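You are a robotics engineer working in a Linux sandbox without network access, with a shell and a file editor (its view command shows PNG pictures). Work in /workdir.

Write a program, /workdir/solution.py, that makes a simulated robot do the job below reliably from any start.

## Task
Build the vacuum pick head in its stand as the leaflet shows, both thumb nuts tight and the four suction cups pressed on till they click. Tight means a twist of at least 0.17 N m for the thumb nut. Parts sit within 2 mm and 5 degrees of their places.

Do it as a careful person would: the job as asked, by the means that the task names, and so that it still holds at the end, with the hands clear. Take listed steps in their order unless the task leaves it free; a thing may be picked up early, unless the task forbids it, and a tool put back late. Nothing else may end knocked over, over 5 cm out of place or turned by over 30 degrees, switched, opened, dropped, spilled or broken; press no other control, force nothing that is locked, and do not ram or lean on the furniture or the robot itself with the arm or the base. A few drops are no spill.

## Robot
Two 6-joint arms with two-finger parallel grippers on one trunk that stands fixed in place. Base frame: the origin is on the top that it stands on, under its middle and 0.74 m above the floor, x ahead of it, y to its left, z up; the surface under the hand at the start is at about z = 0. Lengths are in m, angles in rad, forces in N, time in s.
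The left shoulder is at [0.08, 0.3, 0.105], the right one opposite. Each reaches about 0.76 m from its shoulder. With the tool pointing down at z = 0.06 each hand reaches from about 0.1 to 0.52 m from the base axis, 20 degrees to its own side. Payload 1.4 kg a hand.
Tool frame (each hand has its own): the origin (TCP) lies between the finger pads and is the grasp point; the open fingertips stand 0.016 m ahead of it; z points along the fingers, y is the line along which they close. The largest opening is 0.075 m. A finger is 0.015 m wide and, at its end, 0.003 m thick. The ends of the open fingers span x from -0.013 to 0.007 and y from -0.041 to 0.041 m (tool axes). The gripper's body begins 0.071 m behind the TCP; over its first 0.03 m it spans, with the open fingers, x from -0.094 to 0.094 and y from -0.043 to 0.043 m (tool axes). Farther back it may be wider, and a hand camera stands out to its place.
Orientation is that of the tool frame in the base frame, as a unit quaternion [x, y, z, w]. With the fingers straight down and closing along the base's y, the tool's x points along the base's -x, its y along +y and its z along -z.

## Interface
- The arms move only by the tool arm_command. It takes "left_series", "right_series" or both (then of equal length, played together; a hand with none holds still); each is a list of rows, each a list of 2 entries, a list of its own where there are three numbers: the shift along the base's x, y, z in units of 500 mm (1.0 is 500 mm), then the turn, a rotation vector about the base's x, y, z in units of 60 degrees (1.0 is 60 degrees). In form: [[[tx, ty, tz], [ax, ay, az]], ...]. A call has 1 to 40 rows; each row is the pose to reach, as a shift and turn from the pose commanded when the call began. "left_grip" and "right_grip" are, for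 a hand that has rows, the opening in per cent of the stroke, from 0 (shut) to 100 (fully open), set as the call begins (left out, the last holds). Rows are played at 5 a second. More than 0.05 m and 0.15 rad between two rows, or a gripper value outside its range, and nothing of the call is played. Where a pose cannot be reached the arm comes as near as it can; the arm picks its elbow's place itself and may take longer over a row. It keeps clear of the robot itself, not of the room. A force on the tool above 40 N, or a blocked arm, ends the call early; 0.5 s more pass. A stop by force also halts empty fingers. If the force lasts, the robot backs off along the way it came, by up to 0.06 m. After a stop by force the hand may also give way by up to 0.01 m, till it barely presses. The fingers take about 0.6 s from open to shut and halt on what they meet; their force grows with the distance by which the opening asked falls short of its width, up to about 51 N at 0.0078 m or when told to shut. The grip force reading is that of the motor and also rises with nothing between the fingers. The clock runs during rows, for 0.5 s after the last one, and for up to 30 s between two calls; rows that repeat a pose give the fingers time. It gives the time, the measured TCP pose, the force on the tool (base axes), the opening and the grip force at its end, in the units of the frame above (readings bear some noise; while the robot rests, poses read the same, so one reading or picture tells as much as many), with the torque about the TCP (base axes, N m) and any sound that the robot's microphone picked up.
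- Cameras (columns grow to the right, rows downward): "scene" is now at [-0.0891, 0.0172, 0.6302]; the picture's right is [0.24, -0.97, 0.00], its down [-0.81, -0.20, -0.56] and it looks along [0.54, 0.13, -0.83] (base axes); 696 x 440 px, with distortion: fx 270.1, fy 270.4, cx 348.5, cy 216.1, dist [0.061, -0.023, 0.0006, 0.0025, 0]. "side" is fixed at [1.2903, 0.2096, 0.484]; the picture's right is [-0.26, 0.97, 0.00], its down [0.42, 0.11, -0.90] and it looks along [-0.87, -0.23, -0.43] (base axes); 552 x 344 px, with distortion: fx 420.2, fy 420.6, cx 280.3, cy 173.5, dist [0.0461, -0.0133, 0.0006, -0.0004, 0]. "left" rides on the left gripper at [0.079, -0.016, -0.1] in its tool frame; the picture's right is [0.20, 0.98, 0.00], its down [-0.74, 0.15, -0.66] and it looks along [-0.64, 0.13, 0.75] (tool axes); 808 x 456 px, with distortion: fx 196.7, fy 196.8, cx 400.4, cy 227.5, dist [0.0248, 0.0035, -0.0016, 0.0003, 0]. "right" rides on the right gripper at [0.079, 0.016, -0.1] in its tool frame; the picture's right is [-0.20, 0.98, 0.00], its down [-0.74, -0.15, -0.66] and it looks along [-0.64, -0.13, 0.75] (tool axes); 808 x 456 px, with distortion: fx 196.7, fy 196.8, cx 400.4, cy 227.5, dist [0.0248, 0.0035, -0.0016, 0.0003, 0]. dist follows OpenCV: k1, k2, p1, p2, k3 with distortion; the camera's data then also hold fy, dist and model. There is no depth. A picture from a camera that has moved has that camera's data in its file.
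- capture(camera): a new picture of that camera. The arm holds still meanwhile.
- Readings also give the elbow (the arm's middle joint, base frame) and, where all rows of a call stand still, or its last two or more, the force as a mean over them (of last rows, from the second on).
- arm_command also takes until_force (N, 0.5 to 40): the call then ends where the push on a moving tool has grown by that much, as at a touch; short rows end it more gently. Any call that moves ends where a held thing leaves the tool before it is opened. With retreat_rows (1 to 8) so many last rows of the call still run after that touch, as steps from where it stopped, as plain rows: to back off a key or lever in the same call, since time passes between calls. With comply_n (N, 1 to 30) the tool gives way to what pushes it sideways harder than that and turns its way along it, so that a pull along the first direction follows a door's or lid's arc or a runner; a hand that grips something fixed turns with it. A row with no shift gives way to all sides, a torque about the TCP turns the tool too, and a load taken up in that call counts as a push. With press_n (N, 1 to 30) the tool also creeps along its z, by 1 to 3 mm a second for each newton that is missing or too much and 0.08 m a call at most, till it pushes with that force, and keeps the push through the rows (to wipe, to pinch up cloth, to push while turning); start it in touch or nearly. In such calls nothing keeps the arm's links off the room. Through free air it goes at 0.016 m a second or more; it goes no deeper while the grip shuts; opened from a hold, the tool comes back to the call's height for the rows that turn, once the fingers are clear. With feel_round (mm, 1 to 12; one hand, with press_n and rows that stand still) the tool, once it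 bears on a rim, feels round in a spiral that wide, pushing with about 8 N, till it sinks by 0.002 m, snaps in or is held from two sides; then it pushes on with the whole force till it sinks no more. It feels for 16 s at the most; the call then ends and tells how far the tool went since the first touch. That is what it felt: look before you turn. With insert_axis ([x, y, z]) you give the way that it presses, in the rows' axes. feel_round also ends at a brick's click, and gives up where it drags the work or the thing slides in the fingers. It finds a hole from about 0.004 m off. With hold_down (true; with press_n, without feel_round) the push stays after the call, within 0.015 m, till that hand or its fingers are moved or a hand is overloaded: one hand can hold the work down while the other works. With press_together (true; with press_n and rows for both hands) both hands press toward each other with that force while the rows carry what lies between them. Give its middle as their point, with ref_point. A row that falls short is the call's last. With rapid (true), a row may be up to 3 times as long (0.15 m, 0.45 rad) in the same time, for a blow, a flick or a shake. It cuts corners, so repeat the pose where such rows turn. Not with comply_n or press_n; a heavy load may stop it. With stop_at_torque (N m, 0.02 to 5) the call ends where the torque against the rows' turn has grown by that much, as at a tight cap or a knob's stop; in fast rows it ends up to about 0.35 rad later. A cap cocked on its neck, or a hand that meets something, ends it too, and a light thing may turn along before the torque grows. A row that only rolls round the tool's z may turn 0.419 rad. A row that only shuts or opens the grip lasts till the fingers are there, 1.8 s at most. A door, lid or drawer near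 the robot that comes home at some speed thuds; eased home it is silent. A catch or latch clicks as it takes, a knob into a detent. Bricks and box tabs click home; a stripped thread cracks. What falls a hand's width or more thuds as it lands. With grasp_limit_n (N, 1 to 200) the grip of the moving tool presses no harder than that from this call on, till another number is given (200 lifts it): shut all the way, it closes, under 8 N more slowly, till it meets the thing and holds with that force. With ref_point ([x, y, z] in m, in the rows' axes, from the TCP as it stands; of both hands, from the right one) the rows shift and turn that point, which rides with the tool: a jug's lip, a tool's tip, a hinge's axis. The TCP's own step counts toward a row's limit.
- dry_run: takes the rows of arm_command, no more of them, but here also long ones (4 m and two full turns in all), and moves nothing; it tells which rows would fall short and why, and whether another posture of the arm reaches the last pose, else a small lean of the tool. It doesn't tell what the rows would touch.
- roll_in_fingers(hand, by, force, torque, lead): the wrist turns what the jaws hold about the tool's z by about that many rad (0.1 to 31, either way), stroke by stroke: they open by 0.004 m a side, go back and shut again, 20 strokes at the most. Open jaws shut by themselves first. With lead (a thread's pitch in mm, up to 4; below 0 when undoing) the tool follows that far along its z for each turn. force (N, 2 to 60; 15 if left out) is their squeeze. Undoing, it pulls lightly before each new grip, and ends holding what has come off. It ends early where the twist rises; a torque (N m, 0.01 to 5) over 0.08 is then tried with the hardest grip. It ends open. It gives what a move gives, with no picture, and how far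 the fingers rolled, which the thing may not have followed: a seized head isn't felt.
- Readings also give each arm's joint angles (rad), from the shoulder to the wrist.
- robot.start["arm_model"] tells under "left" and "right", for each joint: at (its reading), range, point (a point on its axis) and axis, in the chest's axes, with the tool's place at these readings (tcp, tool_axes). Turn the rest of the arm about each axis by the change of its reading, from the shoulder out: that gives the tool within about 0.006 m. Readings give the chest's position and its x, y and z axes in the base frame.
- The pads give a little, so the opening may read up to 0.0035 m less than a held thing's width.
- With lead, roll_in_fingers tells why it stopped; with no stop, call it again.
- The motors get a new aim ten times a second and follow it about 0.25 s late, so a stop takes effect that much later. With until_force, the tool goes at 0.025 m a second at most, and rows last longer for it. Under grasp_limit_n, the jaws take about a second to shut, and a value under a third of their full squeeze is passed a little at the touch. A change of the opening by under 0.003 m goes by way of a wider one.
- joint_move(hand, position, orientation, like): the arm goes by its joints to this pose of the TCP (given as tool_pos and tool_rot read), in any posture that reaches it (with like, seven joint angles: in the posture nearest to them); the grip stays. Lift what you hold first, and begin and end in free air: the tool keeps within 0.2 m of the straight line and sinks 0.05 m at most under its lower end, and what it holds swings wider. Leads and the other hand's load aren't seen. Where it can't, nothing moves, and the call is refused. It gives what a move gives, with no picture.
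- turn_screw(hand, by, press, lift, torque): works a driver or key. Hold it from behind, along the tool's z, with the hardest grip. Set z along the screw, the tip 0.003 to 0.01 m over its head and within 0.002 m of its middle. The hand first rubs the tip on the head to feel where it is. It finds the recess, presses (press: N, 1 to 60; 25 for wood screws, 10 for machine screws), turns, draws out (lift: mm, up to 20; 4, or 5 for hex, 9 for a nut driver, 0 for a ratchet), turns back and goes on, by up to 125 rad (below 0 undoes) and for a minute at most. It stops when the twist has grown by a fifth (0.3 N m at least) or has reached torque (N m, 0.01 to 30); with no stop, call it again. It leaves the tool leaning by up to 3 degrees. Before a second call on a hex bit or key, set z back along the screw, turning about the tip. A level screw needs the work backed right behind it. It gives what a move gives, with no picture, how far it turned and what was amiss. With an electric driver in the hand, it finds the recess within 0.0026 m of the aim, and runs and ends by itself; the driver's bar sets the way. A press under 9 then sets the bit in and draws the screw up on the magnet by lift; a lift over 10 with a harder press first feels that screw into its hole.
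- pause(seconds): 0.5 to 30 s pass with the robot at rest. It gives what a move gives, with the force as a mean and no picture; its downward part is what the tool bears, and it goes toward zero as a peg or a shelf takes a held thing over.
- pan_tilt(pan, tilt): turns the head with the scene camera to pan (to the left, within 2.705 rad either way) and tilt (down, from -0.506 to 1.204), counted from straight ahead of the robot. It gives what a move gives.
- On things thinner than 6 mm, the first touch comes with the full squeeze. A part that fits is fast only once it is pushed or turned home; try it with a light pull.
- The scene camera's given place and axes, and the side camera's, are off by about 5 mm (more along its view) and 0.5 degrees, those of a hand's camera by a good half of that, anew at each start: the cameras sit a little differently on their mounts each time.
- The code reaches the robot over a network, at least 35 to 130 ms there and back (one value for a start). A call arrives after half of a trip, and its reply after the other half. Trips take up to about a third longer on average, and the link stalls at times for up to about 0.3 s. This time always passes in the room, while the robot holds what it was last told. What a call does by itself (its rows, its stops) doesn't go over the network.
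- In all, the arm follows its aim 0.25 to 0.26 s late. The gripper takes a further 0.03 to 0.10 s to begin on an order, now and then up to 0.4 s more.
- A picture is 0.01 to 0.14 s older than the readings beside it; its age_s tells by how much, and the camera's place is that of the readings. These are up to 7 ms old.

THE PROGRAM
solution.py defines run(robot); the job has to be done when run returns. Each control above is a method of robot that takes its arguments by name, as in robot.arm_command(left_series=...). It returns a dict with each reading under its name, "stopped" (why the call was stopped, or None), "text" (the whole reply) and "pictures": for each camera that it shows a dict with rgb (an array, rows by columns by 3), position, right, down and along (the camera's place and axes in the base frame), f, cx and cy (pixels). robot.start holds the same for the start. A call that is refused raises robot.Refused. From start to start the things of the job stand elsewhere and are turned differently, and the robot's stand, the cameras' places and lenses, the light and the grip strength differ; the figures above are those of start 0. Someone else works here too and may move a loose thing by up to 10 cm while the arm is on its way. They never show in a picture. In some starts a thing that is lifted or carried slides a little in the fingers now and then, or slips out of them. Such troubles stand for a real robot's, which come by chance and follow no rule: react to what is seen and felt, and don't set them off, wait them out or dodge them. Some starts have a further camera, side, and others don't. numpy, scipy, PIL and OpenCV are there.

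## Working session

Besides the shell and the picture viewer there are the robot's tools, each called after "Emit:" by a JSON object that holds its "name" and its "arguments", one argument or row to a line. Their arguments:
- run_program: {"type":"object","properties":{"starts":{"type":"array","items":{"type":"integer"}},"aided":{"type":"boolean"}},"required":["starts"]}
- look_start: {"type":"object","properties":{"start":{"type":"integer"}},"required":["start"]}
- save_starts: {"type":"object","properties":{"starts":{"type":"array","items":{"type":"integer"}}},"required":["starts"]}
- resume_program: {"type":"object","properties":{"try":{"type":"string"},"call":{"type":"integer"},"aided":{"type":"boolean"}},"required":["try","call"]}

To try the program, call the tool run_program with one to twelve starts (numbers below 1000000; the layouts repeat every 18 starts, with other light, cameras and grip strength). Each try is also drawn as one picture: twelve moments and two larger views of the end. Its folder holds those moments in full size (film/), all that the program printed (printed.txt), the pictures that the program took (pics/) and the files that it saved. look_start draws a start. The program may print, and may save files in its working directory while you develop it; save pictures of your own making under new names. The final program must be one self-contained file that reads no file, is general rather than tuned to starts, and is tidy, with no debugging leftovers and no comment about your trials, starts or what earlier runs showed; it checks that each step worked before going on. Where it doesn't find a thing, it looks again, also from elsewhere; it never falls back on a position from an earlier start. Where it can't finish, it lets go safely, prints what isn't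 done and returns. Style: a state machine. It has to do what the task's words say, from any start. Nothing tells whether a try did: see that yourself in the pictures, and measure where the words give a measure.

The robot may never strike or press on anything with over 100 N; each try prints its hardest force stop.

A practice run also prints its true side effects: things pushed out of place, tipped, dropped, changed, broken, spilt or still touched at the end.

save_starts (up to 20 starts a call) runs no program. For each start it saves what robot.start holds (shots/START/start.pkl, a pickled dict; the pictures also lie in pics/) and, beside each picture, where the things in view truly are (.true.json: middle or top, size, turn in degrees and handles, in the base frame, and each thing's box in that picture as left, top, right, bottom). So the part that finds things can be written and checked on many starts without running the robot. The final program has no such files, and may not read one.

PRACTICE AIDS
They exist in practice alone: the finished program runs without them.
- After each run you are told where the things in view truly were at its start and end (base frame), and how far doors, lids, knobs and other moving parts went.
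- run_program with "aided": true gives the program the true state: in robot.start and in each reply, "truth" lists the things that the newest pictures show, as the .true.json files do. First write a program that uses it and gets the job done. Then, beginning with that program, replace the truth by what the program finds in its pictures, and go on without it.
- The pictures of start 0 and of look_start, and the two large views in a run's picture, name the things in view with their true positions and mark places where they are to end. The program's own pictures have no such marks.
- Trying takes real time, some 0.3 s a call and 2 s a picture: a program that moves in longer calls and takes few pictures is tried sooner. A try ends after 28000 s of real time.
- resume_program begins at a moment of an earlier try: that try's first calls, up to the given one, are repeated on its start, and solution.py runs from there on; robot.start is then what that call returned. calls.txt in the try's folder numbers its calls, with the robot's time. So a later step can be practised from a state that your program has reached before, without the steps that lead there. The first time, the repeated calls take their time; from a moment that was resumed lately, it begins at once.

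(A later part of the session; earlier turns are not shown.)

```bash
cd /workdir/dev; cat p_hand.py p_world.py
```

```text
# ---------------------------------------------------------------- moving a hand

OFFSET_SPREAD = np.array([0.012, 0.012, 0.012, 0.03, 0.035, 0.06])      # of the motors' zeros
WANDER_SPREAD = np.array([0.0015, 0.0013, 0.0013, 0.004, 0.0025, 0.0025])   # of what changes with the posture
BACKLASH = np.array([0.002, 0, 0, 0, 0.002, 0.0025])
STIFFNESS = np.array([80.0, 80, 80, 10, 10, 10])
FRICTION = np.array([0.0048, 0.0055, 0.003, 0.0085, 0.0117, 0.0107])    # as the lag that overcomes it
LOADED_FRICTION = np.array([0.0017, 0.0017, 0.0018, 0.007, 0.007, 0.007])     # the same, for each N m
SCATTER = np.array([0.002, 0.003, 0.0045, 0.0035, 0.002, 0.002])        # of where a joint comes to rest
WIDEST_LEAD = 0.07          # an arm that rests much farther than this from its aim counts as blocked
JOINT_SETS = [np.flatnonzero(bits) for bits in np.mgrid[(slice(2),) * 6].reshape(6, -1).T[1:]]


class Trouble(Exception):
    """A step that didn't work."""


class Lag:
    """What has been learnt of each soft joint's bias and friction, beyond their usual values."""

    def __init__(self):
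        self.state = np.zeros((6, 2))
        self.cov = np.tile(np.diag([0.003, 0.002]) ** 2, (6, 1, 1))

    def fade(self, keep):
        self.state *= keep
        self.cov = keep ** 2 * self.cov + (1 - keep ** 2) * Lag().cov

    def learn(self, joint, direction, miss):
        row, cov = np.array([1, direction]), self.cov[joint]
        gain = cov @ row / (row @ cov @ row + SCATTER[joint] ** 2)
        self.state[joint] = np.clip(self.state[joint] + gain * np.clip(miss, -0.012, 0.012), (-0.02, -0.006), (0.02, 0.008))
        self.cov[joint] = cov - np.outer(gain, row @ cov)


class Hand:
    """One arm: where it truly is, and moves that make up for its soft joints."""

    def __init__(self, world, side):
        self.world, self.side, belief = world, side, world.belief
        self.foot_slot = belief.add(spread_of(3, 0.1, 2, 0.9))
        self.offset_slot, self.wander_slot = belief.add(OFFSET_SPREAD), belief.add(WANDER_SPREAD)
        self.mount_slot = belief.add(spread_of(2.3, 0.25))
        self.slots = np.r_[self.foot_slot, self.offset_slot, self.wander_slot, self.mount_slot]
        self.nominal_mount = camera_mount(side)
        self.q, self.slack = np.delete(world.reply[side + "_joint angles"], 2), np.zeros(6)
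        self.aim, self.aim_known, self.lag = self.q.copy(), False, Lag()
        self.held, self.weight, self.bound_for, self.shunned = None, 0.0, None, []
        self.read(world.reply)

    # Where it is.

    def read(self, reply):
        self.width, self.force = reply[self.side + "_width"], np.array(reply[self.side + "_contact_force"])
        self.moment = np.array(reply[self.side + "_moment"])
        q = np.delete(reply[self.side + "_joint angles"], 2)
        J = jacobian(self.side, q)[:3]
        miss = reply[self.side + "_tool_pos"] - forward(self.side, q)[:3, 3]
        self.set_joints(q + J.T @ np.linalg.solve(J @ J.T + 0.01 * np.eye(3), miss))

    def read_camera(self, view):
        q = joints_for(self.side, view.told @ inverse(self.nominal_mount), -0.1)
        if q is not None and np.abs(q - self.q).max() < 0.05:
            self.set_joints(q)

    def set_joints(self, q):
        step, belief = np.abs(q - self.q).max(), self.world.belief
        self.slack = np.clip(self.slack - (q - self.q), -BACKLASH, BACKLASH)
        belief.fade(self.wander_slot, np.exp(-step / 0.1), WANDER_SPREAD)
        belief.loosen(self.offset_slot, 0.3 * WANDER_SPREAD * np.sqrt(step))
        self.lag.fade(np.exp(-step / 1.5))
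        self.q = q

    def errors(self, x):
        x = self.world.belief.x if x is None else x
        base = pose(p=base_of(self.side))
        return base @ small_pose(x[self.foot_slot]) @ inverse(base), x[self.offset_slot] + x[self.wander_slot]

    def pose(self, x=None):
        foot, offsets = self.errors(x)
        return foot @ forward(self.side, self.q + self.slack + offsets)

    def pose_at(self, q):
        foot, offsets = self.errors(None)
        return foot @ forward(self.side, q + offsets)

    def joints_to(self, T, margin=0.02):
        """The readings at which the tool truly has this pose, or None."""
        foot, offsets = self.errors(None)
        q = joints_for(self.side, inverse(foot) @ T, margin - 0.1)
        if q is None or (q - offsets < LOW + margin).any() or (q - offsets > HIGH - margin).any() or q[2] < 0.3 + 2 * margin:
            return None
        return q - offsets

    def mount(self, x=None):
        return self.nominal_mount @ small_pose((self.world.belief.x if x is None else x)[self.mount_slot])

    def camera(self):
        return self.pose() @ self.mount()

    def load(self):
        """Balls that fill what the hand holds, in the tool's frame."""
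        return None if self.held is None else moved_balls(self.held.pose_on_parent(), self.held.balls())

    def calibrate(self, view):
        """Finds how the camera sits on the gripper from the outline of the open fingers."""
        belief = self.world.belief
        fit = Fit(view, [gripper_shape(self.width)], lambda x: [inverse(self.mount(x))], belief.x, belief.cov,
                  active=self.mount_slot)
        if fit.support()[0] > 0.7:
            belief.x, belief.cov = fit.x, fit.cov
        return fit.support()[0] > 0.7

    def slopes(self, point, q=None):
        """How a point of the tool shifts, and the tool turns, with each joint."""
        q = (self.q if q is None else q) + self.errors(None)[1]
        J, lever = jacobian(self.side, q), forward(self.side, q)[:3, :3] @ point
        return np.vstack([J[:3] + np.cross(J[3:].T, lever).T, J[3:]])

    def miss(self, T, points):
        """How far these points of the tool are from where they would be at pose T."""
        return apply(self.pose(), points) - apply(T, points)

    # How it moves.

    def leads(self, q, effort=None):
        """How far each aim must lead its joint to bear the load and give an effort, and to overcome friction."""
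        torques = np.zeros(6) if effort is None else effort.copy()
        if self.weight:
            torques += self.weight * self.slopes(self.held.pose_on_parent()[:3, 3], q)[2]
        friction = FRICTION + LOADED_FRICTION * np.abs(torques + own_torques(self.side, q))
        return torques / STIFFNESS + self.lag.state[:, 0], friction + self.lag.state[:, 1]

    def take_command(self):
        """Makes the pose that the arm is commanded to known exactly."""
        T = forward(self.side, self.aim)
        with suppress(self.world.robot.Refused):
            self.world.call("joint_move", hand=self.side, position=T[:3, 3].tolist(),
                            orientation=Rotation.from_matrix(T[:3, :3]).as_quat().tolist(), like=np.insert(self.aim, 2, 0).tolist())
            self.aim_known = True

    def rows(self, aims):
        start = forward(self.side, self.aim)
        steps = [difference(forward(self.side, aim), start) for aim in aims]
        return [[(s[:3] / 0.5).tolist(), (s[3:] / (60 * DEG)).tolist()] for s in steps]

    def send(self, aims, width=None, **options):
        """Plays these aims of the joints as rows; says whether they were played without the stop that was asked for."""
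        fine, last = [], self.aim
        for aim in aims:
            aim = np.clip(aim, LOW + 0.005, HIGH - 0.005)
            aim[2] = max(aim[2], 0.27)
            step = difference(forward(self.side, aim), forward(self.side, last))
            count = int(max(norm(step[:3]) / 0.042, norm(step[3:]) / 0.14)) + 1
            fine += list(np.linspace(last, aim, count + 1)[1:])
            last = aim
        if width is not None:
            options[self.side + "_grip"] = float(np.clip(100 * width / STROKE, 0, 100))
        for first in range(0, len(fine), 40):
            options[self.side + "_series"] = self.rows(fine[first:first + 40])
            reply = self.world.call("arm_command", **options)
            self.aim = fine[first:first + 40][-1]
            if reply["stopped"] or "out of reach" in reply["text"]:
                self.aim, self.aim_known = self.q + self.leads(self.q)[0], False
                if "torque grew" in reply["text"]:
                    return False
                raise Trouble(reply["stopped"] or "the arm can't get there")
        return True

    def follow(self, path, hold=2, learn=True, effort=None, **options):
        """Leads the joints along a path of readings, each aim ahead of its joint by the friction."""
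        start, last, aims = self.q, self.q + self.slack, []
        bias, friction = self.leads(self.q, effort)
        direction = np.clip((self.aim - self.q - bias) / friction, -0.8, 0.8)
        travel, slack = np.zeros(6), self.slack
        for q in path:
            step = q - last
            direction = np.clip(direction + step / 0.0005, -1, 1)
            travel = np.where(step * travel >= 0, travel + step, step)
            slack = np.clip(slack - step, -BACKLASH, BACKLASH)
            bias, friction = self.leads(q, effort)
            aims.append(q - slack + bias + friction * direction)
            last = q
        rests = aims[-1:] * hold
        if norm(difference(forward(self.side, aims[-1]), forward(self.side, last))[:3]) > WIDEST_LEAD:
            rests = [aims[-1], aims[-1] - 1.3 * friction * direction * (direction * bias > 0)]
        if not self.send(aims + rests, **options):
            return False
        for j in np.flatnonzero(np.abs(travel) > 0.0015) if learn else ():
            side = np.sign(travel[j])
            miss = aims[-1][j] - self.q[j] - bias[j] - friction[j] * side
            if (self.q[j] - start[j]) * side > 0.005 or miss * side > 0:
                self.lag.learn(j, side, miss)
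        return True

    def line(self, T, speed=0.04):
        """Readings along the straight way to a true pose."""
        start = self.pose()
        way = difference(T, start)
        count = int(max(norm(way[:3]) / (0.2 * speed), norm(way[3:]) / 0.1)) + 1
        path = [self.joints_to(pose(rot_of(t * way[3:]) @ start[:3, :3], start[:3, 3] + t * way[:3]), 0.0)
                for t in np.linspace(0, 1, count + 1)[1:]]
        if any(q is None for q in path):
            raise Trouble("a pose is out of reach")
        return path

    def move(self, T, speed=0.04, **options):
        return self.follow(self.line(T, speed), **options)

    def rise(self, height):
        """Goes straight up by this height; where the tool can't keep its lean on the way, the lean gives."""
        try:
            path = self.line(shifted(self.pose(), height * UP))
        except Trouble:
            step = np.linalg.pinv(self.slopes(np.zeros(3))[:3]) @ (height * UP)
            path = list(np.linspace(self.q, self.q + step, 7)[1:])
        self.follow(path)

    def nudge(self, T, points, height=0.4, lever=0.04, **options):
        """A short move towards pose T by just those joints that bring these points of the tool nearest to their places.

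        An error in height counts by the given share, and one in angle as if at the lever's end."""
        weights = np.tile([1, 1, height], len(points)) / np.sqrt(len(points))
        slopes = [self.slopes(point) for point in points]
        A = np.vstack([weights[:, None] * np.vstack([J[:3] for J in slopes]), lever * slopes[0][3:]])
        wanted = np.r_[-weights * self.miss(T, points).ravel(), lever * difference(T, self.pose())[3:]]
        scatter, options_left = ((A * SCATTER) ** 2).sum(0), []
        for joints in JOINT_SETS:
            step = np.zeros(6)
            step[joints] = np.linalg.solve(A[:, joints].T @ A[:, joints] + 0.0003 * np.eye(len(joints)), A[:, joints].T @ wanted)
            options_left.append((norm(A @ step - wanted) ** 2 + 0.6 * scatter[joints].sum(), step))
        step = min(options_left, key=lambda option: option[0])[1]
        return self.follow([self.q + self.slack + step], hold=1, **options)

    def off(self, T, points, height=0.4):
        return np.linalg.norm(self.miss(T, points) * (1, 1, height), axis=1).max()

    def settle(self, T, points, tolerance, tries=5, height=0.4):
        """Moves in free air till these points of the tool are within the tolerance of their places at pose T."""
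        for _ in range(tries):
            if self.off(T, points, height) < tolerance:
                return True
            self.nudge(T, points, height)
        return self.off(T, points, height) < tolerance

    def relax(self):
        """Takes away whatever effort the arm makes."""
        self.follow([self.q + self.slack], hold=0, learn=False)

    def grip(self, width, force=200, rows=2):
        self.send([self.aim] * rows, width, grasp_limit_n=force)

# ---------------------------------------------------------------- what is believed about the world

def spread_of(shift, turn, height=None, tilt=None):
    """Standard deviations of a pose's six errors, from millimetres and degrees."""
    height, tilt = shift if height is None else height, turn if tilt is None else tilt
    return np.array([shift * MM, shift * MM, height * MM, tilt * DEG, tilt * DEG, turn * DEG])


class Belief:
    """Mean and covariance of all the small errors: those of the arms, the cameras and the things' places."""

    def __init__(self):
        self.x, self.cov = np.zeros(0), np.zeros((0, 0))

    def add(self, spread):
        slot = len(self.x) + np.arange(len(spread))
        self.x, self.cov = np.pad(self.x, (0, len(spread))), np.pad(self.cov, (0, len(spread)))
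        self.loosen(slot, spread)
        return slot

    def loosen(self, slot, spread):
        self.cov[slot, slot] += np.square(spread)

    def tie(self, slot, source, slopes):
        """Adds to these errors what is still unknown of the source's errors, by the given slopes."""
        self.cov[slot, :] += slopes @ self.cov[source, :]
        self.cov[:, slot] += self.cov[:, source] @ slopes.T

    def fade(self, slot, keep, spread):
        """Keeps only this share of what is known of these errors, whose usual size is the spread."""
        self.x[slot] *= keep
        self.cov[slot, :] *= keep
        self.cov[:, slot] *= keep
        self.loosen(slot, np.sqrt(1 - keep ** 2) * np.asarray(spread))


class Thing:
    """A thing that stands on the table (no parent), lies on another thing or is held by a hand."""

    def __init__(self, belief, kind, parent, local, spread):
        self.belief, self.kind, self.slot = belief, kind, belief.add(np.zeros(6))
        self.put(parent, local, spread)

    @property
    def shape(self):
        return SHAPES[self.kind]

    def put(self, parent, local, spread):
        self.parent, self.local = parent, local
        self.belief.fade(self.slot, 0, spread)

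    def pose_on_parent(self, x=None):
        return self.local @ small_pose((self.belief.x if x is None else x)[self.slot])

    def pose(self, x=None):
        local = self.pose_on_parent(x)
        return local if self.parent is None else self.parent.pose(x) @ local

    def doubt(self, amount, sideways=0.3):
        """Allows for the thing having shifted by about so many millimetres, in the ways that are open to it.

        In the fingers it slides up or down, and sideways only by the given share of that."""
        if isinstance(self.parent, Hand):
            pads = inverse(self.pose_on_parent()) @ pose(p=(2 * MM, 0, 6 * MM))
            ways = np.block([[pads[:3, :3], np.cross(pads[:3, 3], pads[:3, :3].T).T], [np.zeros((3, 3)), pads[:3, :3]]])
            ways = ways * amount * np.r_[np.array([sideways, 0.2, sideways]) * MM, np.array([0.4, PIVOTS[self.kind], 0.4]) * DEG]
            self.belief.cov[np.ix_(self.slot, self.slot)] += ways @ ways.T
            self.belief.loosen(self.slot[2:3], [amount * MM * np.sqrt(1 - sideways ** 2)])
        else:
            self.belief.loosen(self.slot, amount * spread_of(1, 0.5 * (self.kind not in ROUND), 0, 0))

    def doubt_widely(self, amount):
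        """The same for what it lies on, and for a long part also on its rest."""
        self.root().doubt(amount, 1.0)
        if isinstance(self.parent, Thing) and self.parent.kind.endswith("rest"):
            self.doubt(amount / 2)

    def root(self):
        return self.parent.root() if isinstance(self.parent, Thing) else self

    def balls(self):
        """Balls that fill the thing, in its own frame."""
        balls = [(x, y, z, r) for x, y, z0, z1, r in self.shape.cylinders for z in np.linspace(min(z0 + r, z1), max(z1 - r, z0), 3)]
        for lo, hi in self.shape.boxes:
            r = min(hi - lo) / 2
            balls += [(x, y, lo[2] + r, r) for x in np.linspace(lo[0] + r, hi[0] - r, 12) for y in (lo[1] + r, hi[1] - r)]
        return np.array(balls)


class World:
    """The things and the hands, and what the pictures tell about their places."""

    def __init__(self, robot):
        self.robot, self.belief, self.things = robot, Belief(), []
        self.reply, self.heard = robot.start, ""
        self.head_slot = self.belief.add(spread_of(5, 0.5, 8))
        self.hands = {side: Hand(self, side) for side in SIDE}

    def all(self, kind):
        return [thing for thing in self.things if thing.kind == kind]

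    def one(self, kind):
        return next(iter(self.all(kind)), None)

    def add(self, kind, parent, local, spread):
        self.things.append(Thing(self.belief, kind, parent, local, spread))
        return self.things[-1]

    def loads(self, thing):
        return [load for load in self.things if load.parent is thing]

    def other(self, hand):
        return self.hands["left" if hand.side == "right" else "right"]

    def call(self, name, **arguments):
        self.reply = getattr(self.robot, name)(**arguments)
        self.heard += str(self.reply.get("heard") or "")
        for hand in self.hands.values():
            hand.read(self.reply)
        return self.reply

    def view(self, camera):
        return View(self.robot.capture(camera=camera)["pictures"][camera])

    def hide_robot(self, view, camera, but=None):
        balls = [MAST_BALLS]
        for hand in self.hands.values():
            balls += arm_balls(hand.side, hand.q, hand.width)[:1 if hand is but else 3]
        view.hide_balls(moved_balls(inverse(camera), np.vstack(balls)))

    def hand_view(self, hand):
        view = self.view(hand.side)
        hand.read_camera(view)
        self.hide_robot(view, hand.camera(), but=hand)
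        return view

    def overview(self, hand=None):
        """A new picture of the table, by the head's camera or a hand's."""
        if hand is None:
            view = self.view("scene")
            self.hide_robot(view, view.told)
            return Overview(view, lambda x: view.told @ small_pose(x[self.head_slot]), self.head_slot, self.belief.x)
        view = self.hand_view(hand)
        view.hide_balls(moved_balls(inverse(hand.mount()), gripper_balls(hand.side, hand.width)))
        return Overview(view, lambda x: hand.pose(x) @ hand.mount(x), hand.slots, self.belief.x)

    def look(self, hand, *things, doubt=4):
        """Takes a picture with the hand's camera, corrects the belief by it and says whether it shows the first thing.

        Where the outline of one of the things is found only in part, it is sought farther off too."""
        view, belief, cov = self.hand_view(hand), self.belief, self.belief.cov
        sight = Sight(self, hand, view)
        for thing in things if doubt else ():
            if sight.support(thing) < (0.62 if thing.kind == "stem" and thing.parent is hand else 0.8):
                narrow, belief.cov = belief.cov, belief.cov.copy()
                thing.doubt_widely(doubt)
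                wider = Sight(self, hand, view)
                if wider.support(thing) > sight.support(thing) + 0.12 and wider.fit.support()[0] > sight.fit.support()[0] - 0.03:
                    sight = wider
                else:
                    belief.cov = narrow
        self.sight, belief.cov = sight, cov
        shown = sight.support(things[0]) > (0.5 if things[0].kind == "stem" else 0.58)
        if shown and sight.fit.support()[0] > 0.45:
            belief.x, belief.cov = sight.fit.x, sight.fit.cov
        return shown

    def solids(self, but=()):
        """The things that stand still, for working out clearances."""
        return [(thing.shape, inverse(thing.pose()), SIZES.get(thing.kind, 0.15))
                for thing in self.things if thing not in but and not isinstance(thing.parent, Hand)]


class Sight:
    """One picture of a hand's camera, fitted to the things near it."""

    def __init__(self, world, hand, view):
        self.view, belief = view, world.belief
        eye = hand.camera()[:3, 3]
        things = self.things = [t for t in world.things if norm(t.pose()[:3, 3] - eye) < 0.5 and t.parent is not world.other(hand)]
        shapes = [thing.shape for thing in self.things] + [gripper_shape(hand.width)]
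        used = [k for k, thing in enumerate(self.things) if thing.kind != "leaflet"]
        groups = [world.things.index(thing.root()) for thing in self.things] + [-1]
        slots = [hand.slots]
        for thing in self.things:
            while isinstance(thing, Thing):
                slots.append(thing.slot)
                thing = thing.parent

        def poses_of(x):
            tool = inverse(hand.mount(x))
            known = {hand: tool, None: tool @ inverse(hand.pose(x))}

            def seen(thing):
                if thing not in known:
                    known[thing] = seen(thing.parent) @ thing.pose_on_parent(x)
                return known[thing]
            return [seen(thing) for thing in things] + [tool]

        self.fit = Fit(view, shapes, poses_of, belief.x, belief.cov, used, groups, np.unique(np.concatenate(slots)))

    def support(self, thing):
        """The share of this thing's outline that was found."""
        return self.fit.support([k for k, other in enumerate(self.things) if other is thing])[0]
```

```bash
cd /workdir/dev; cat p_survey.py p_things.py; cat t_self4.py t_self5.py; ls
```

```text
# ---------------------------------------------------------------- finding things in the head camera's picture

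CELL = 0.004
SURE = 1.35         # of a find, out of 2
GRID_X, GRID_Y = np.arange(-0.2, 1.05, CELL), np.arange(-0.7, 0.85, CELL)


def patch(x0, x1, y0, y1):
    return np.mgrid[x0:x1 + 0.1:2.0, y0:y1 + 0.1:2.0].reshape(2, -1).T


def frame(length, width):
    points = patch(-length, length, -width, width)
    return points[(np.abs(points) > (length - 5, width - 5)).any(1)]


def spots(places, length, width):
    return np.vstack([patch(x - length, x + length, -width, width) for x in places])


def look_of(kind, loads):
    """Points (mm) of a thing that bears these loads, their height, the colour expected there and its weight."""
    stored = [local[0, 3] / MM for _, local in loads] or STORED
    return {
        "leaflet": [(patch(-200, 200, -88, -78), 27, "pale", 1), (patch(-200, 200, -32, -22), 133, "pale", 1),
                    (patch(-200, 200, 24, 34), 243, "pale", 1), (patch(-200, 200, -125, -108), 0, "pale", -1.5),
                    (patch(-200, 200, 50, 60), 290, "pale", -1), (spots((-230, 230), 8, 6) + (0, -60), 70, "pale", -1)],
        "stand": [(spots((-91, 91), 16, 22), 50, "dark", 2), (patch(-30, 30, -20, 20), 8, "dark", -0.5),
                  (frame(131, 41), 8, "green", -1), (frame(148, 58), 0, "green", 1)],
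        "plate rest": [(on_load(frame(100, 13), loads), 21, "orange", 2), (on_load(frame(114, 27), loads), 21, "orange", -1)],
        "board": [(spots(stored, 5, 5), 25, "blue", 2), (frame(97, 17), 10, "pale", 1), (frame(114, 34), 0, "green", 1),
                  (spots((-50, 0, 50), 3, 3), 25, "blue", -0.5)],
        "block": [(frame(97, 17), 20, "pale", 2), (frame(118, 38), 10, "green", 1.5), (spots(STORED, 5, 5), 35, "blue", -0.7)],
        "bar rest": [(on_load(frame(100, 15), loads), 56, colour, weight) for colour, weight in (("green", -1), ("dark", -0.5), ("orange", -0.5))]
        + [(frame(82, 27), 15, "green", -1), (frame(125, 50), 30, "green", 1.5)],
        "nut": [(frame(9, 9), 12, "brass", 1), (frame(9, 9), 12, "green", -1.5), (frame(25, 25), 6, "green", 1.5)],
    }[kind]


def on_load(points, loads):
    return points @ loads[0][1][:2, :2].T + loads[0][1][:2, 3] / MM if loads else points


def colour_maps(view):
    """How much each pixel is (1) or isn't (-1) of each colour; 0 where the view is blind."""
    red, green, blue = np.log(cv2.GaussianBlur(view.rgb, (0, 0), 0.6) + 8).transpose(2, 0, 1)
    warm, cold = red - green, blue - green
    free = np.isinf(view.clear)
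    table = (warm < -0.12) & (cold < 0.03) & free
    if table.sum() < 100:
        table = free
    light = (red + green + blue) / 3
    light = light - np.median(light[table])
    off_table = warm - 0.55 * np.median(warm[table])
    levels = {"green": np.minimum(-off_table, 0.12 - cold) / 0.05, "orange": np.minimum(off_table - 0.25, warm - cold - 0.2) / 0.1,
              "blue": np.minimum(cold - 0.33, -warm + 0.05) / 0.1,
              "brass": np.minimum(np.maximum(warm - cold - 0.15, red - 5.4), off_table) / 0.08,
              "dark": np.minimum(-light - 0.2, 0.3 - cold) / 0.15,
              "pale": np.minimum(np.minimum(light + 0.1, off_table), 0.3 - np.abs(warm - cold)) / 0.08}
    return {name: np.where(free, np.clip(level, -1, 1), 0).astype(np.float32) for name, level in levels.items()}


class Overview:
    """A picture of the table, laid flat at whatever height is asked for.

    camera_of(x) gives the camera's pose, which depends on the errors in the given slots of the belief."""

    def __init__(self, view, camera_of, slots, x):
        self.view, self.camera_of, self.slots, self.camera = view, camera_of, slots, camera_of(x)
        self.colours, self.pixels = colour_maps(view), {}

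    def flat(self, colour, height):
        if height not in self.pixels:
            x, y = np.meshgrid(GRID_X, GRID_Y, indexing="ij")
            points = apply(inverse(self.camera), np.stack([x, y, np.full(x.shape, height * MM)], -1))
            self.pixels[height] = np.where(points[..., 2:] > 0.05, self.view.project(points), -9).astype(np.float32)
        return cv2.remap(self.colours[colour], self.pixels[height], None, cv2.INTER_LINEAR)

    def candidates(self, kind, loads, near):
        """The three places (score, x, y, yaw) that look most like this thing, anywhere or near a pose."""
        probes = look_of(kind, loads)
        maps = [self.flat(colour, height) for _, height, colour, _ in probes]
        size = int(max(np.linalg.norm(points, axis=1).max() for points, *_ in probes) * MM / CELL) + 2
        yaws = np.arange(0, 360 if kind == "leaflet" else 180, 6) * DEG if near is None else yaw_of(near) + np.arange(-84, 90, 6) * DEG
        best, best_yaw = np.full(maps[0].shape, -9.0), np.zeros(maps[0].shape)
        for yaw in yaws[:1] if kind == "nut" else yaws:
            score = 0
            for (points, _, _, weight), image in zip(probes, maps):
                kernel = np.zeros((2 * size + 1,) * 2, np.float32)
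                cells = (points @ rot_z(yaw)[:2, :2].T * MM / CELL).round().astype(int) + size
                np.add.at(kernel, tuple(cells.T), weight / len(cells))
                score = score + cv2.filter2D(image, -1, kernel, borderType=cv2.BORDER_CONSTANT)
            best_yaw[score > best] = yaw
            best = np.maximum(best, score)
        if near is not None:
            best[np.hypot(GRID_X[:, None] - near[0, 3], GRID_Y - near[1, 3]) > 0.2] = -9
        for _ in range(3):
            i, j = np.unravel_index(best.argmax(), best.shape)
            yield best[i, j] / sum(abs(p[3]) for p in probes), GRID_X[i], GRID_Y[j], best_yaw[i, j]
            cv2.circle(best, (int(j), int(i)), 6 if kind == "nut" else 15, -9, -1)

    def find(self, kind, loads, near=None):
        """How sure it is, by its colours and its outline, that the thing stands at the likeliest pose, and that pose."""
        items, back, found = [(kind, pose()), *loads], inverse(self.camera), []
        spread = (0.015, 0.015, 0.06) if kind == "leaflet" else (0.006, 0.006, 0.05 * (kind != "nut"))
        for score, *guess in self.candidates(kind, loads, near):
            fit = Fit(self.view, [SHAPES[k] for k, _ in items], lambda v: [back @ flat_pose(*v) @ T for _, T in items],
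                      np.array(guess), np.diag(np.square(spread)))
            support = fit.support()[0]
            found.append((score + (0.3 + 0.4 * support if kind == "nut" else support), flat_pose(*fit.x)))
        return max(found, key=lambda item: item[0])

    def slopes(self, T, x):
        """How the pose of a thing that was found at T goes with the errors of the camera's pose."""
        own, slopes = inverse(self.camera) @ T, np.zeros((6, len(self.slots)))
        for k, slot in enumerate(self.slots):
            camera = self.camera_of(x + 1e-4 * (np.arange(len(x)) == slot))
            seen = camera @ own
            sight = seen[:3, 3] - camera[:3, 3]
            slopes[:3, k] = apply(inverse(T), seen[:3, 3] - sight * (seen[2, 3] - T[2, 3]) / sight[2]) * 1e4
            slopes[5, k] = wrap(yaw_of(seen) - yaw_of(T)) * 1e4
        return slopes

    def cover(self, shape, T):
        """Takes a thing that has been found out of the search for the others."""
        for lo, hi in shape.boxes + [((x - r, y - r, z0), (x + r, y + r, z1)) for x, y, z0, z1, r in shape.cylinders]:
            corners = apply(inverse(self.camera) @ T, list(product(*zip(lo, hi))))
            if corners[:, 2].min() > 0.02:
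                self.view.hide(corners)
        for image in self.colours.values():
            image[np.isfinite(self.view.clear)] = 0

# ---------------------------------------------------------------- the things of the job (millimetres)

HOLES = (-48, -16, 16, 48)          # stem places along the bar
STUDS = (-88, 88)
STORED = (-75, -25, 25, 75)         # places along the stem block and the peg board
POCKET_FLOOR, BAR_HEIGHT, STUD_HEIGHT = 45, 22, 26
BAR_REST_HEIGHT, PLATE_REST_HEIGHT, BLOCK_HEIGHT, BOARD_HEIGHT = 34, 14, 20, 10
PLATE_HEIGHT, NUT_HEIGHT, CUP_HEIGHT = 8, 16, 22
THREAD_START, THREAD_LEAD = 7.5, 1.25       # a nut's height over the plate when it is put on; its way in one turn
SPIGOT, FLANGE, STEM_BODY, STEM_TOP = 14, 3, 35, 45


def stand_shape():
    shape = Shape().box((-135, -44.7, 0), (135, 44.7, 7.5), "top foot")
    for k in (-1, 1):
        inner, outer = k * 70.6, k * 111.5
        lo, hi = sorted((inner, outer))
        shape.box((lo, -26.2, 7.5), (hi, 26.2, POCKET_FLOOR), "side foot")
        shape.box((min(k * 105, outer), -26.2, POCKET_FLOOR), (max(k * 105, outer), 26.2, 54), "")
        shape.line((outer, -26.2, 54), (outer, 26.2, 54)).line((inner, -19, POCKET_FLOOR - 0.5), (inner, 19, POCKET_FLOOR - 0.5))
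        for side in (-1, 1):
            shape.box((lo, min(side * 20, side * 26.2), POCKET_FLOOR), (hi, max(side * 20, side * 26.2), 54), "")
            shape.line((inner, side * 26.2, 54), (outer, side * 26.2, 54))
    return shape


def bar_shape():
    shape = Shape().box((-103, -18, 0), (103, 18, 21.6)).turned(0, 0, -26, 0, 16.8, rims="foot")
    for x in HOLES:
        shape.ring(x, 0, 21.6, 6.6)
    for x in STUDS:
        shape.turned(x, 0, 21.6, 46.8, 3.8, rims="top")
    return shape


def plate_shape():
    shape = Shape().box((-103, -15, 0), (103, 15, 7.5))
    for x in HOLES + STUDS:
        shape.ring(x, 0, 7.5, 6.5 if x in HOLES else 4.5)
    return shape


def rest_shape(length, width, inner, height):
    shape = Shape().box((-length, -width, 0), (length, width, 3), "top foot")
    return shape.box((-length, -width, 3), (-inner, width, height), "top side") \
                .box((inner, -width, 3), (length, width, height), "top side")


def stem_shape():
    shape = Shape(2).turned(0, 0, 0, FLANGE + 0.5, 9).turned(0, 0, FLANGE, STEM_BODY, 6, rims="top")
    for height in (-8.0, -10.1):        # the sealing ring
        shape.ring(0, 0, height, 5.1, ((1, 0), (1, 0)))
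    return shape.turned(0, 0, STEM_BODY, 42, 3.6, rims="").ring(0, 0, STEM_TOP, 1.6).turned(0, 0, -SPIGOT, 0, 5, rims="foot")


def cup_shape():
    shape = Shape(2).turned(0, 0, 0, 8, 7.3, rims="foot").turned(0, 0, 10.7, 11.7, 9.9, rims="foot")
    return shape.turned(0, 0, 11.7, 21, 9.3, rims="").turned(0, 0, 21, CUP_HEIGHT, 9.7, rims="top")


def nut_shape():
    shape = Shape(2).turned(0, 0, 6.4, NUT_HEIGHT - 0.7, 11.8, rims="foot").turned(0, 0, 0, 6.4, 7.4, rims="foot")
    return shape.ring(0, 0, NUT_HEIGHT - 0.4, 11.6, ((1, 0), (0, 1)), rounded=True).ring(0, 0, NUT_HEIGHT, 4)


def leaflet_shape():
    """A leaning sheet on an easel; its printed side looks along -y."""
    shape = Shape(8)
    corners = [(-210, -96, 2), (210, -96, 2), (210, 40, 265), (-210, 40, 265)]
    for a, b in zip(corners, corners[1:] + corners[:1]):
        shape.line(a, b, (0, -0.89, 0.46), (0, -0.89, 0.46))
    for k in range(8):
        shape.box((-212, -96 + 17 * k, 0), (212, 100, 33.5 * (k + 1)), "")
    return shape


def gripper_shape(width):
    """The gripper in the tool's frame, with the outline that its own camera sees of the fingers."""
    shape = Shape(2.5).hull([(x, y, z) for x in (-90, 9) for y in (-62, 62) for z in (-60, -100)])
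    shape.hull([(x, y, z) for x in (-80, -8) for y in (-36, 36) for z in (-90, -200)])
    tip = [(7, 0, 16), (-3.1, 0, 16), (7, 2, 15.5), (-3.1, 1.5, 15.5), (-15.9, 0, 1.5), (-15.9, 3, 1.5)]
    knee = [(7.4, 0, -13.4), (7.4, 6.8, -13.4), (-29, 0, -13.4), (-29, 4, -13.4)]
    root = [(7.8, 0, -48.2), (7.8, 21.5, -48.2), (8, 0, -66), (8, 24, -66), (-78, 0, -66), (-78, 24, -66)]
    for side in (-1, 1):
        def spread(points):
            return [(x, side * (y + width / MM / 2), z) for x, y, z in points]
        shape.hull(spread(tip + knee)).hull(spread(knee + root))
        for edge in ([(7, 2, 15), (7.4, 6.8, -13.4), (7.8, 21, -48.2)], [(-3.1, -0.2, 16), (-15.9, -0.3, 1.5), (-50, 1.9, -37)],
                     [(4.7, 0, 16), (5.9, 1.5, 16)]):
            for a, b in zip(spread(edge), spread(edge[1:])):
                shape.line(a, b, (1, 0, 0), (1, 0, 0))
    return shape


SHAPES = {
    "stand": stand_shape(), "bar": bar_shape(), "plate": plate_shape(), "stem": stem_shape(), "cup": cup_shape(),
    "nut": nut_shape(), "leaflet": leaflet_shape(),
    "bar rest": rest_shape(85, 30, 65, BAR_REST_HEIGHT), "plate rest": rest_shape(75, 25, 65, PLATE_REST_HEIGHT),
    "block": Shape().box((-100, -20, 0), (100, 20, BLOCK_HEIGHT - 0.4)),
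    "board": Shape().box((-100, -20, 0), (100, 20, BOARD_HEIGHT - 0.4)),
}


def place(x, z):
    return pose(p=(x * MM, 0, z * MM))


# What lies on each thing at the start, and where.
LOADS = {
    "stand": [], "leaflet": [], "nut": [],
    "bar rest": [("bar", place(0, BAR_REST_HEIGHT))],
    "plate rest": [("plate", place(0, PLATE_REST_HEIGHT))],
    "block": [("stem", place(x, BLOCK_HEIGHT)) for x in STORED],
    "board": [("cup", place(x, BOARD_HEIGHT)) for x in STORED],
}

SIZES = {"leaflet": 0.35, "stem": 0.045, "cup": 0.025, "nut": 0.02}             # metres from a thing's origin
ROUND = ("stem", "cup", "nut")
PIVOTS = {"bar": 2, "plate": 2, "stem": 2, "cup": 0.6, "nut": 0.4}              # degrees for a millimetre's slip in the fingers
WEIGHTS = {"bar": 4.4, "plate": 1.0, "stem": 0.3, "cup": 0.0, "nut": 0.3}      # newtons
exec(open('/workdir/dev/lib.py').read())
import re,collections
B=[];FREE=[];C=collections.Counter()
for f in glob.glob('/workdir/runs/026*/dry2.pkl'):
    for side,Q,t,qo,w in pickle.load(open(f,'rb')):
        m=re.search(r'\(row (\d+): ([^;]*); short by ([\d.]+) m and ([\d.]+)',t)
        if not m: C[side,t[:25]]+=1;FREE+=[(side,Q[-1])]*('every' in t);continue
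        r=int(m.group(1));C[side,m.group(2),r>9]+=1
        if r>9 and 'meet' in m.group(2):
            step=norm((forward(side,Q[-1])-forward(side,Q[-2]))[:3,3]);x=r-1-float(m.group(3))/step;x=max(x,7)
            q=np.array([np.interp(x,np.arange(40),c) for c in Q.T]);B.append((side,q,m.group(2)[-9:],float(m.group(3)),float(m.group(4))))
pickle.dump((B,FREE),open('bound.pkl','wb'))
for k in sorted(C,key=str): print(k,C[k])
print(collections.Counter((b[3]) for b in B).most_common(9))
import matplotlib
exec(open('/workdir/dev/lib.py').read())
from scipy.optimize import least_squares
B,FREE=pickle.load(open('bound.pkl','rb'));B=[b for b in B if 'body' in b[2]]
Q=np.array([b[1] for b in B]);T=np.array([forward('left',q) for q in Q]);isr=np.array([b[0]=='right' for b in B])
P=T[:,:3,3];grp=np.argmin([np.linalg.norm(P[:,:2]-c,axis=1) for c in ((.06,-.3),(.06,.3),(0,0))],0);print(np.bincount(grp))
if __name__=='__main__':
  im=np.full((620,1500,3),255,np.uint8)
  for p,t,g,r in zip(P,T,grp,isr):
    pitch=np.arccos(-t[2,2])/DEG;c=(int(255-pitch*3.5),60,int(pitch*3.5))
    cv2.circle(im,(int(750-p[1]*1600),int(400-p[0]*1600)),2,c,-1)
  for c in ((.06,-.3),(.06,.3),(0,0)):
    for r in (.002,.05,.1,.15): cv2.circle(im,(int(750-c[1]*1600),int(400-c[0]*1600)),int(r*1600),(0,160,0),1)
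  cv2.imwrite('/tmp/b.png',im)
D.json
__pycache__
armerr.py
ba.py
ba0.pkl
ba1.pkl
ba2.py
base0.py
base1.py
bound.pkl
build.py
ckpt.py
dev_tail.py
dims.py
ed.py
fake.py
fing.py
fing2.py
h_cal.py
h_dry.py
h_dry2.py
h_grip.py
h_nut.py
h_press.py
h_prof.py
h_step.py
lib.py
mock.py
models.py
old
ortho.py
ov.py
p_arm.py
p_fit.py
p_geom.py
p_grasp.py
p_hand.py
p_job.py
p_plan.py
p_shape.py
p_survey.py
p_things.py
p_view.py
p_world.py
parts.txt
replay.py
st.sh
t_13.py
t_a.py
t_block.py
t_c.py
t_cal.py
t_cal2.py
t_dry.py
t_dry2.py
t_far.py
t_far2.py
t_far3.py
t_far4.py
t_far5.py
t_far6.py
t_far7.py
t_nutcol.py
t_oring.py
t_plan.py
t_prof.py
t_reach.py
t_self.py
t_self2.py
t_self3.py
t_self4.py
t_self5.py
t_step.py
t_step2.py
t_step3.py
t_stroke.py
t_survey.py
t_survey2.py
t_wall.py
t_way.py
tr.sh
util.py
```

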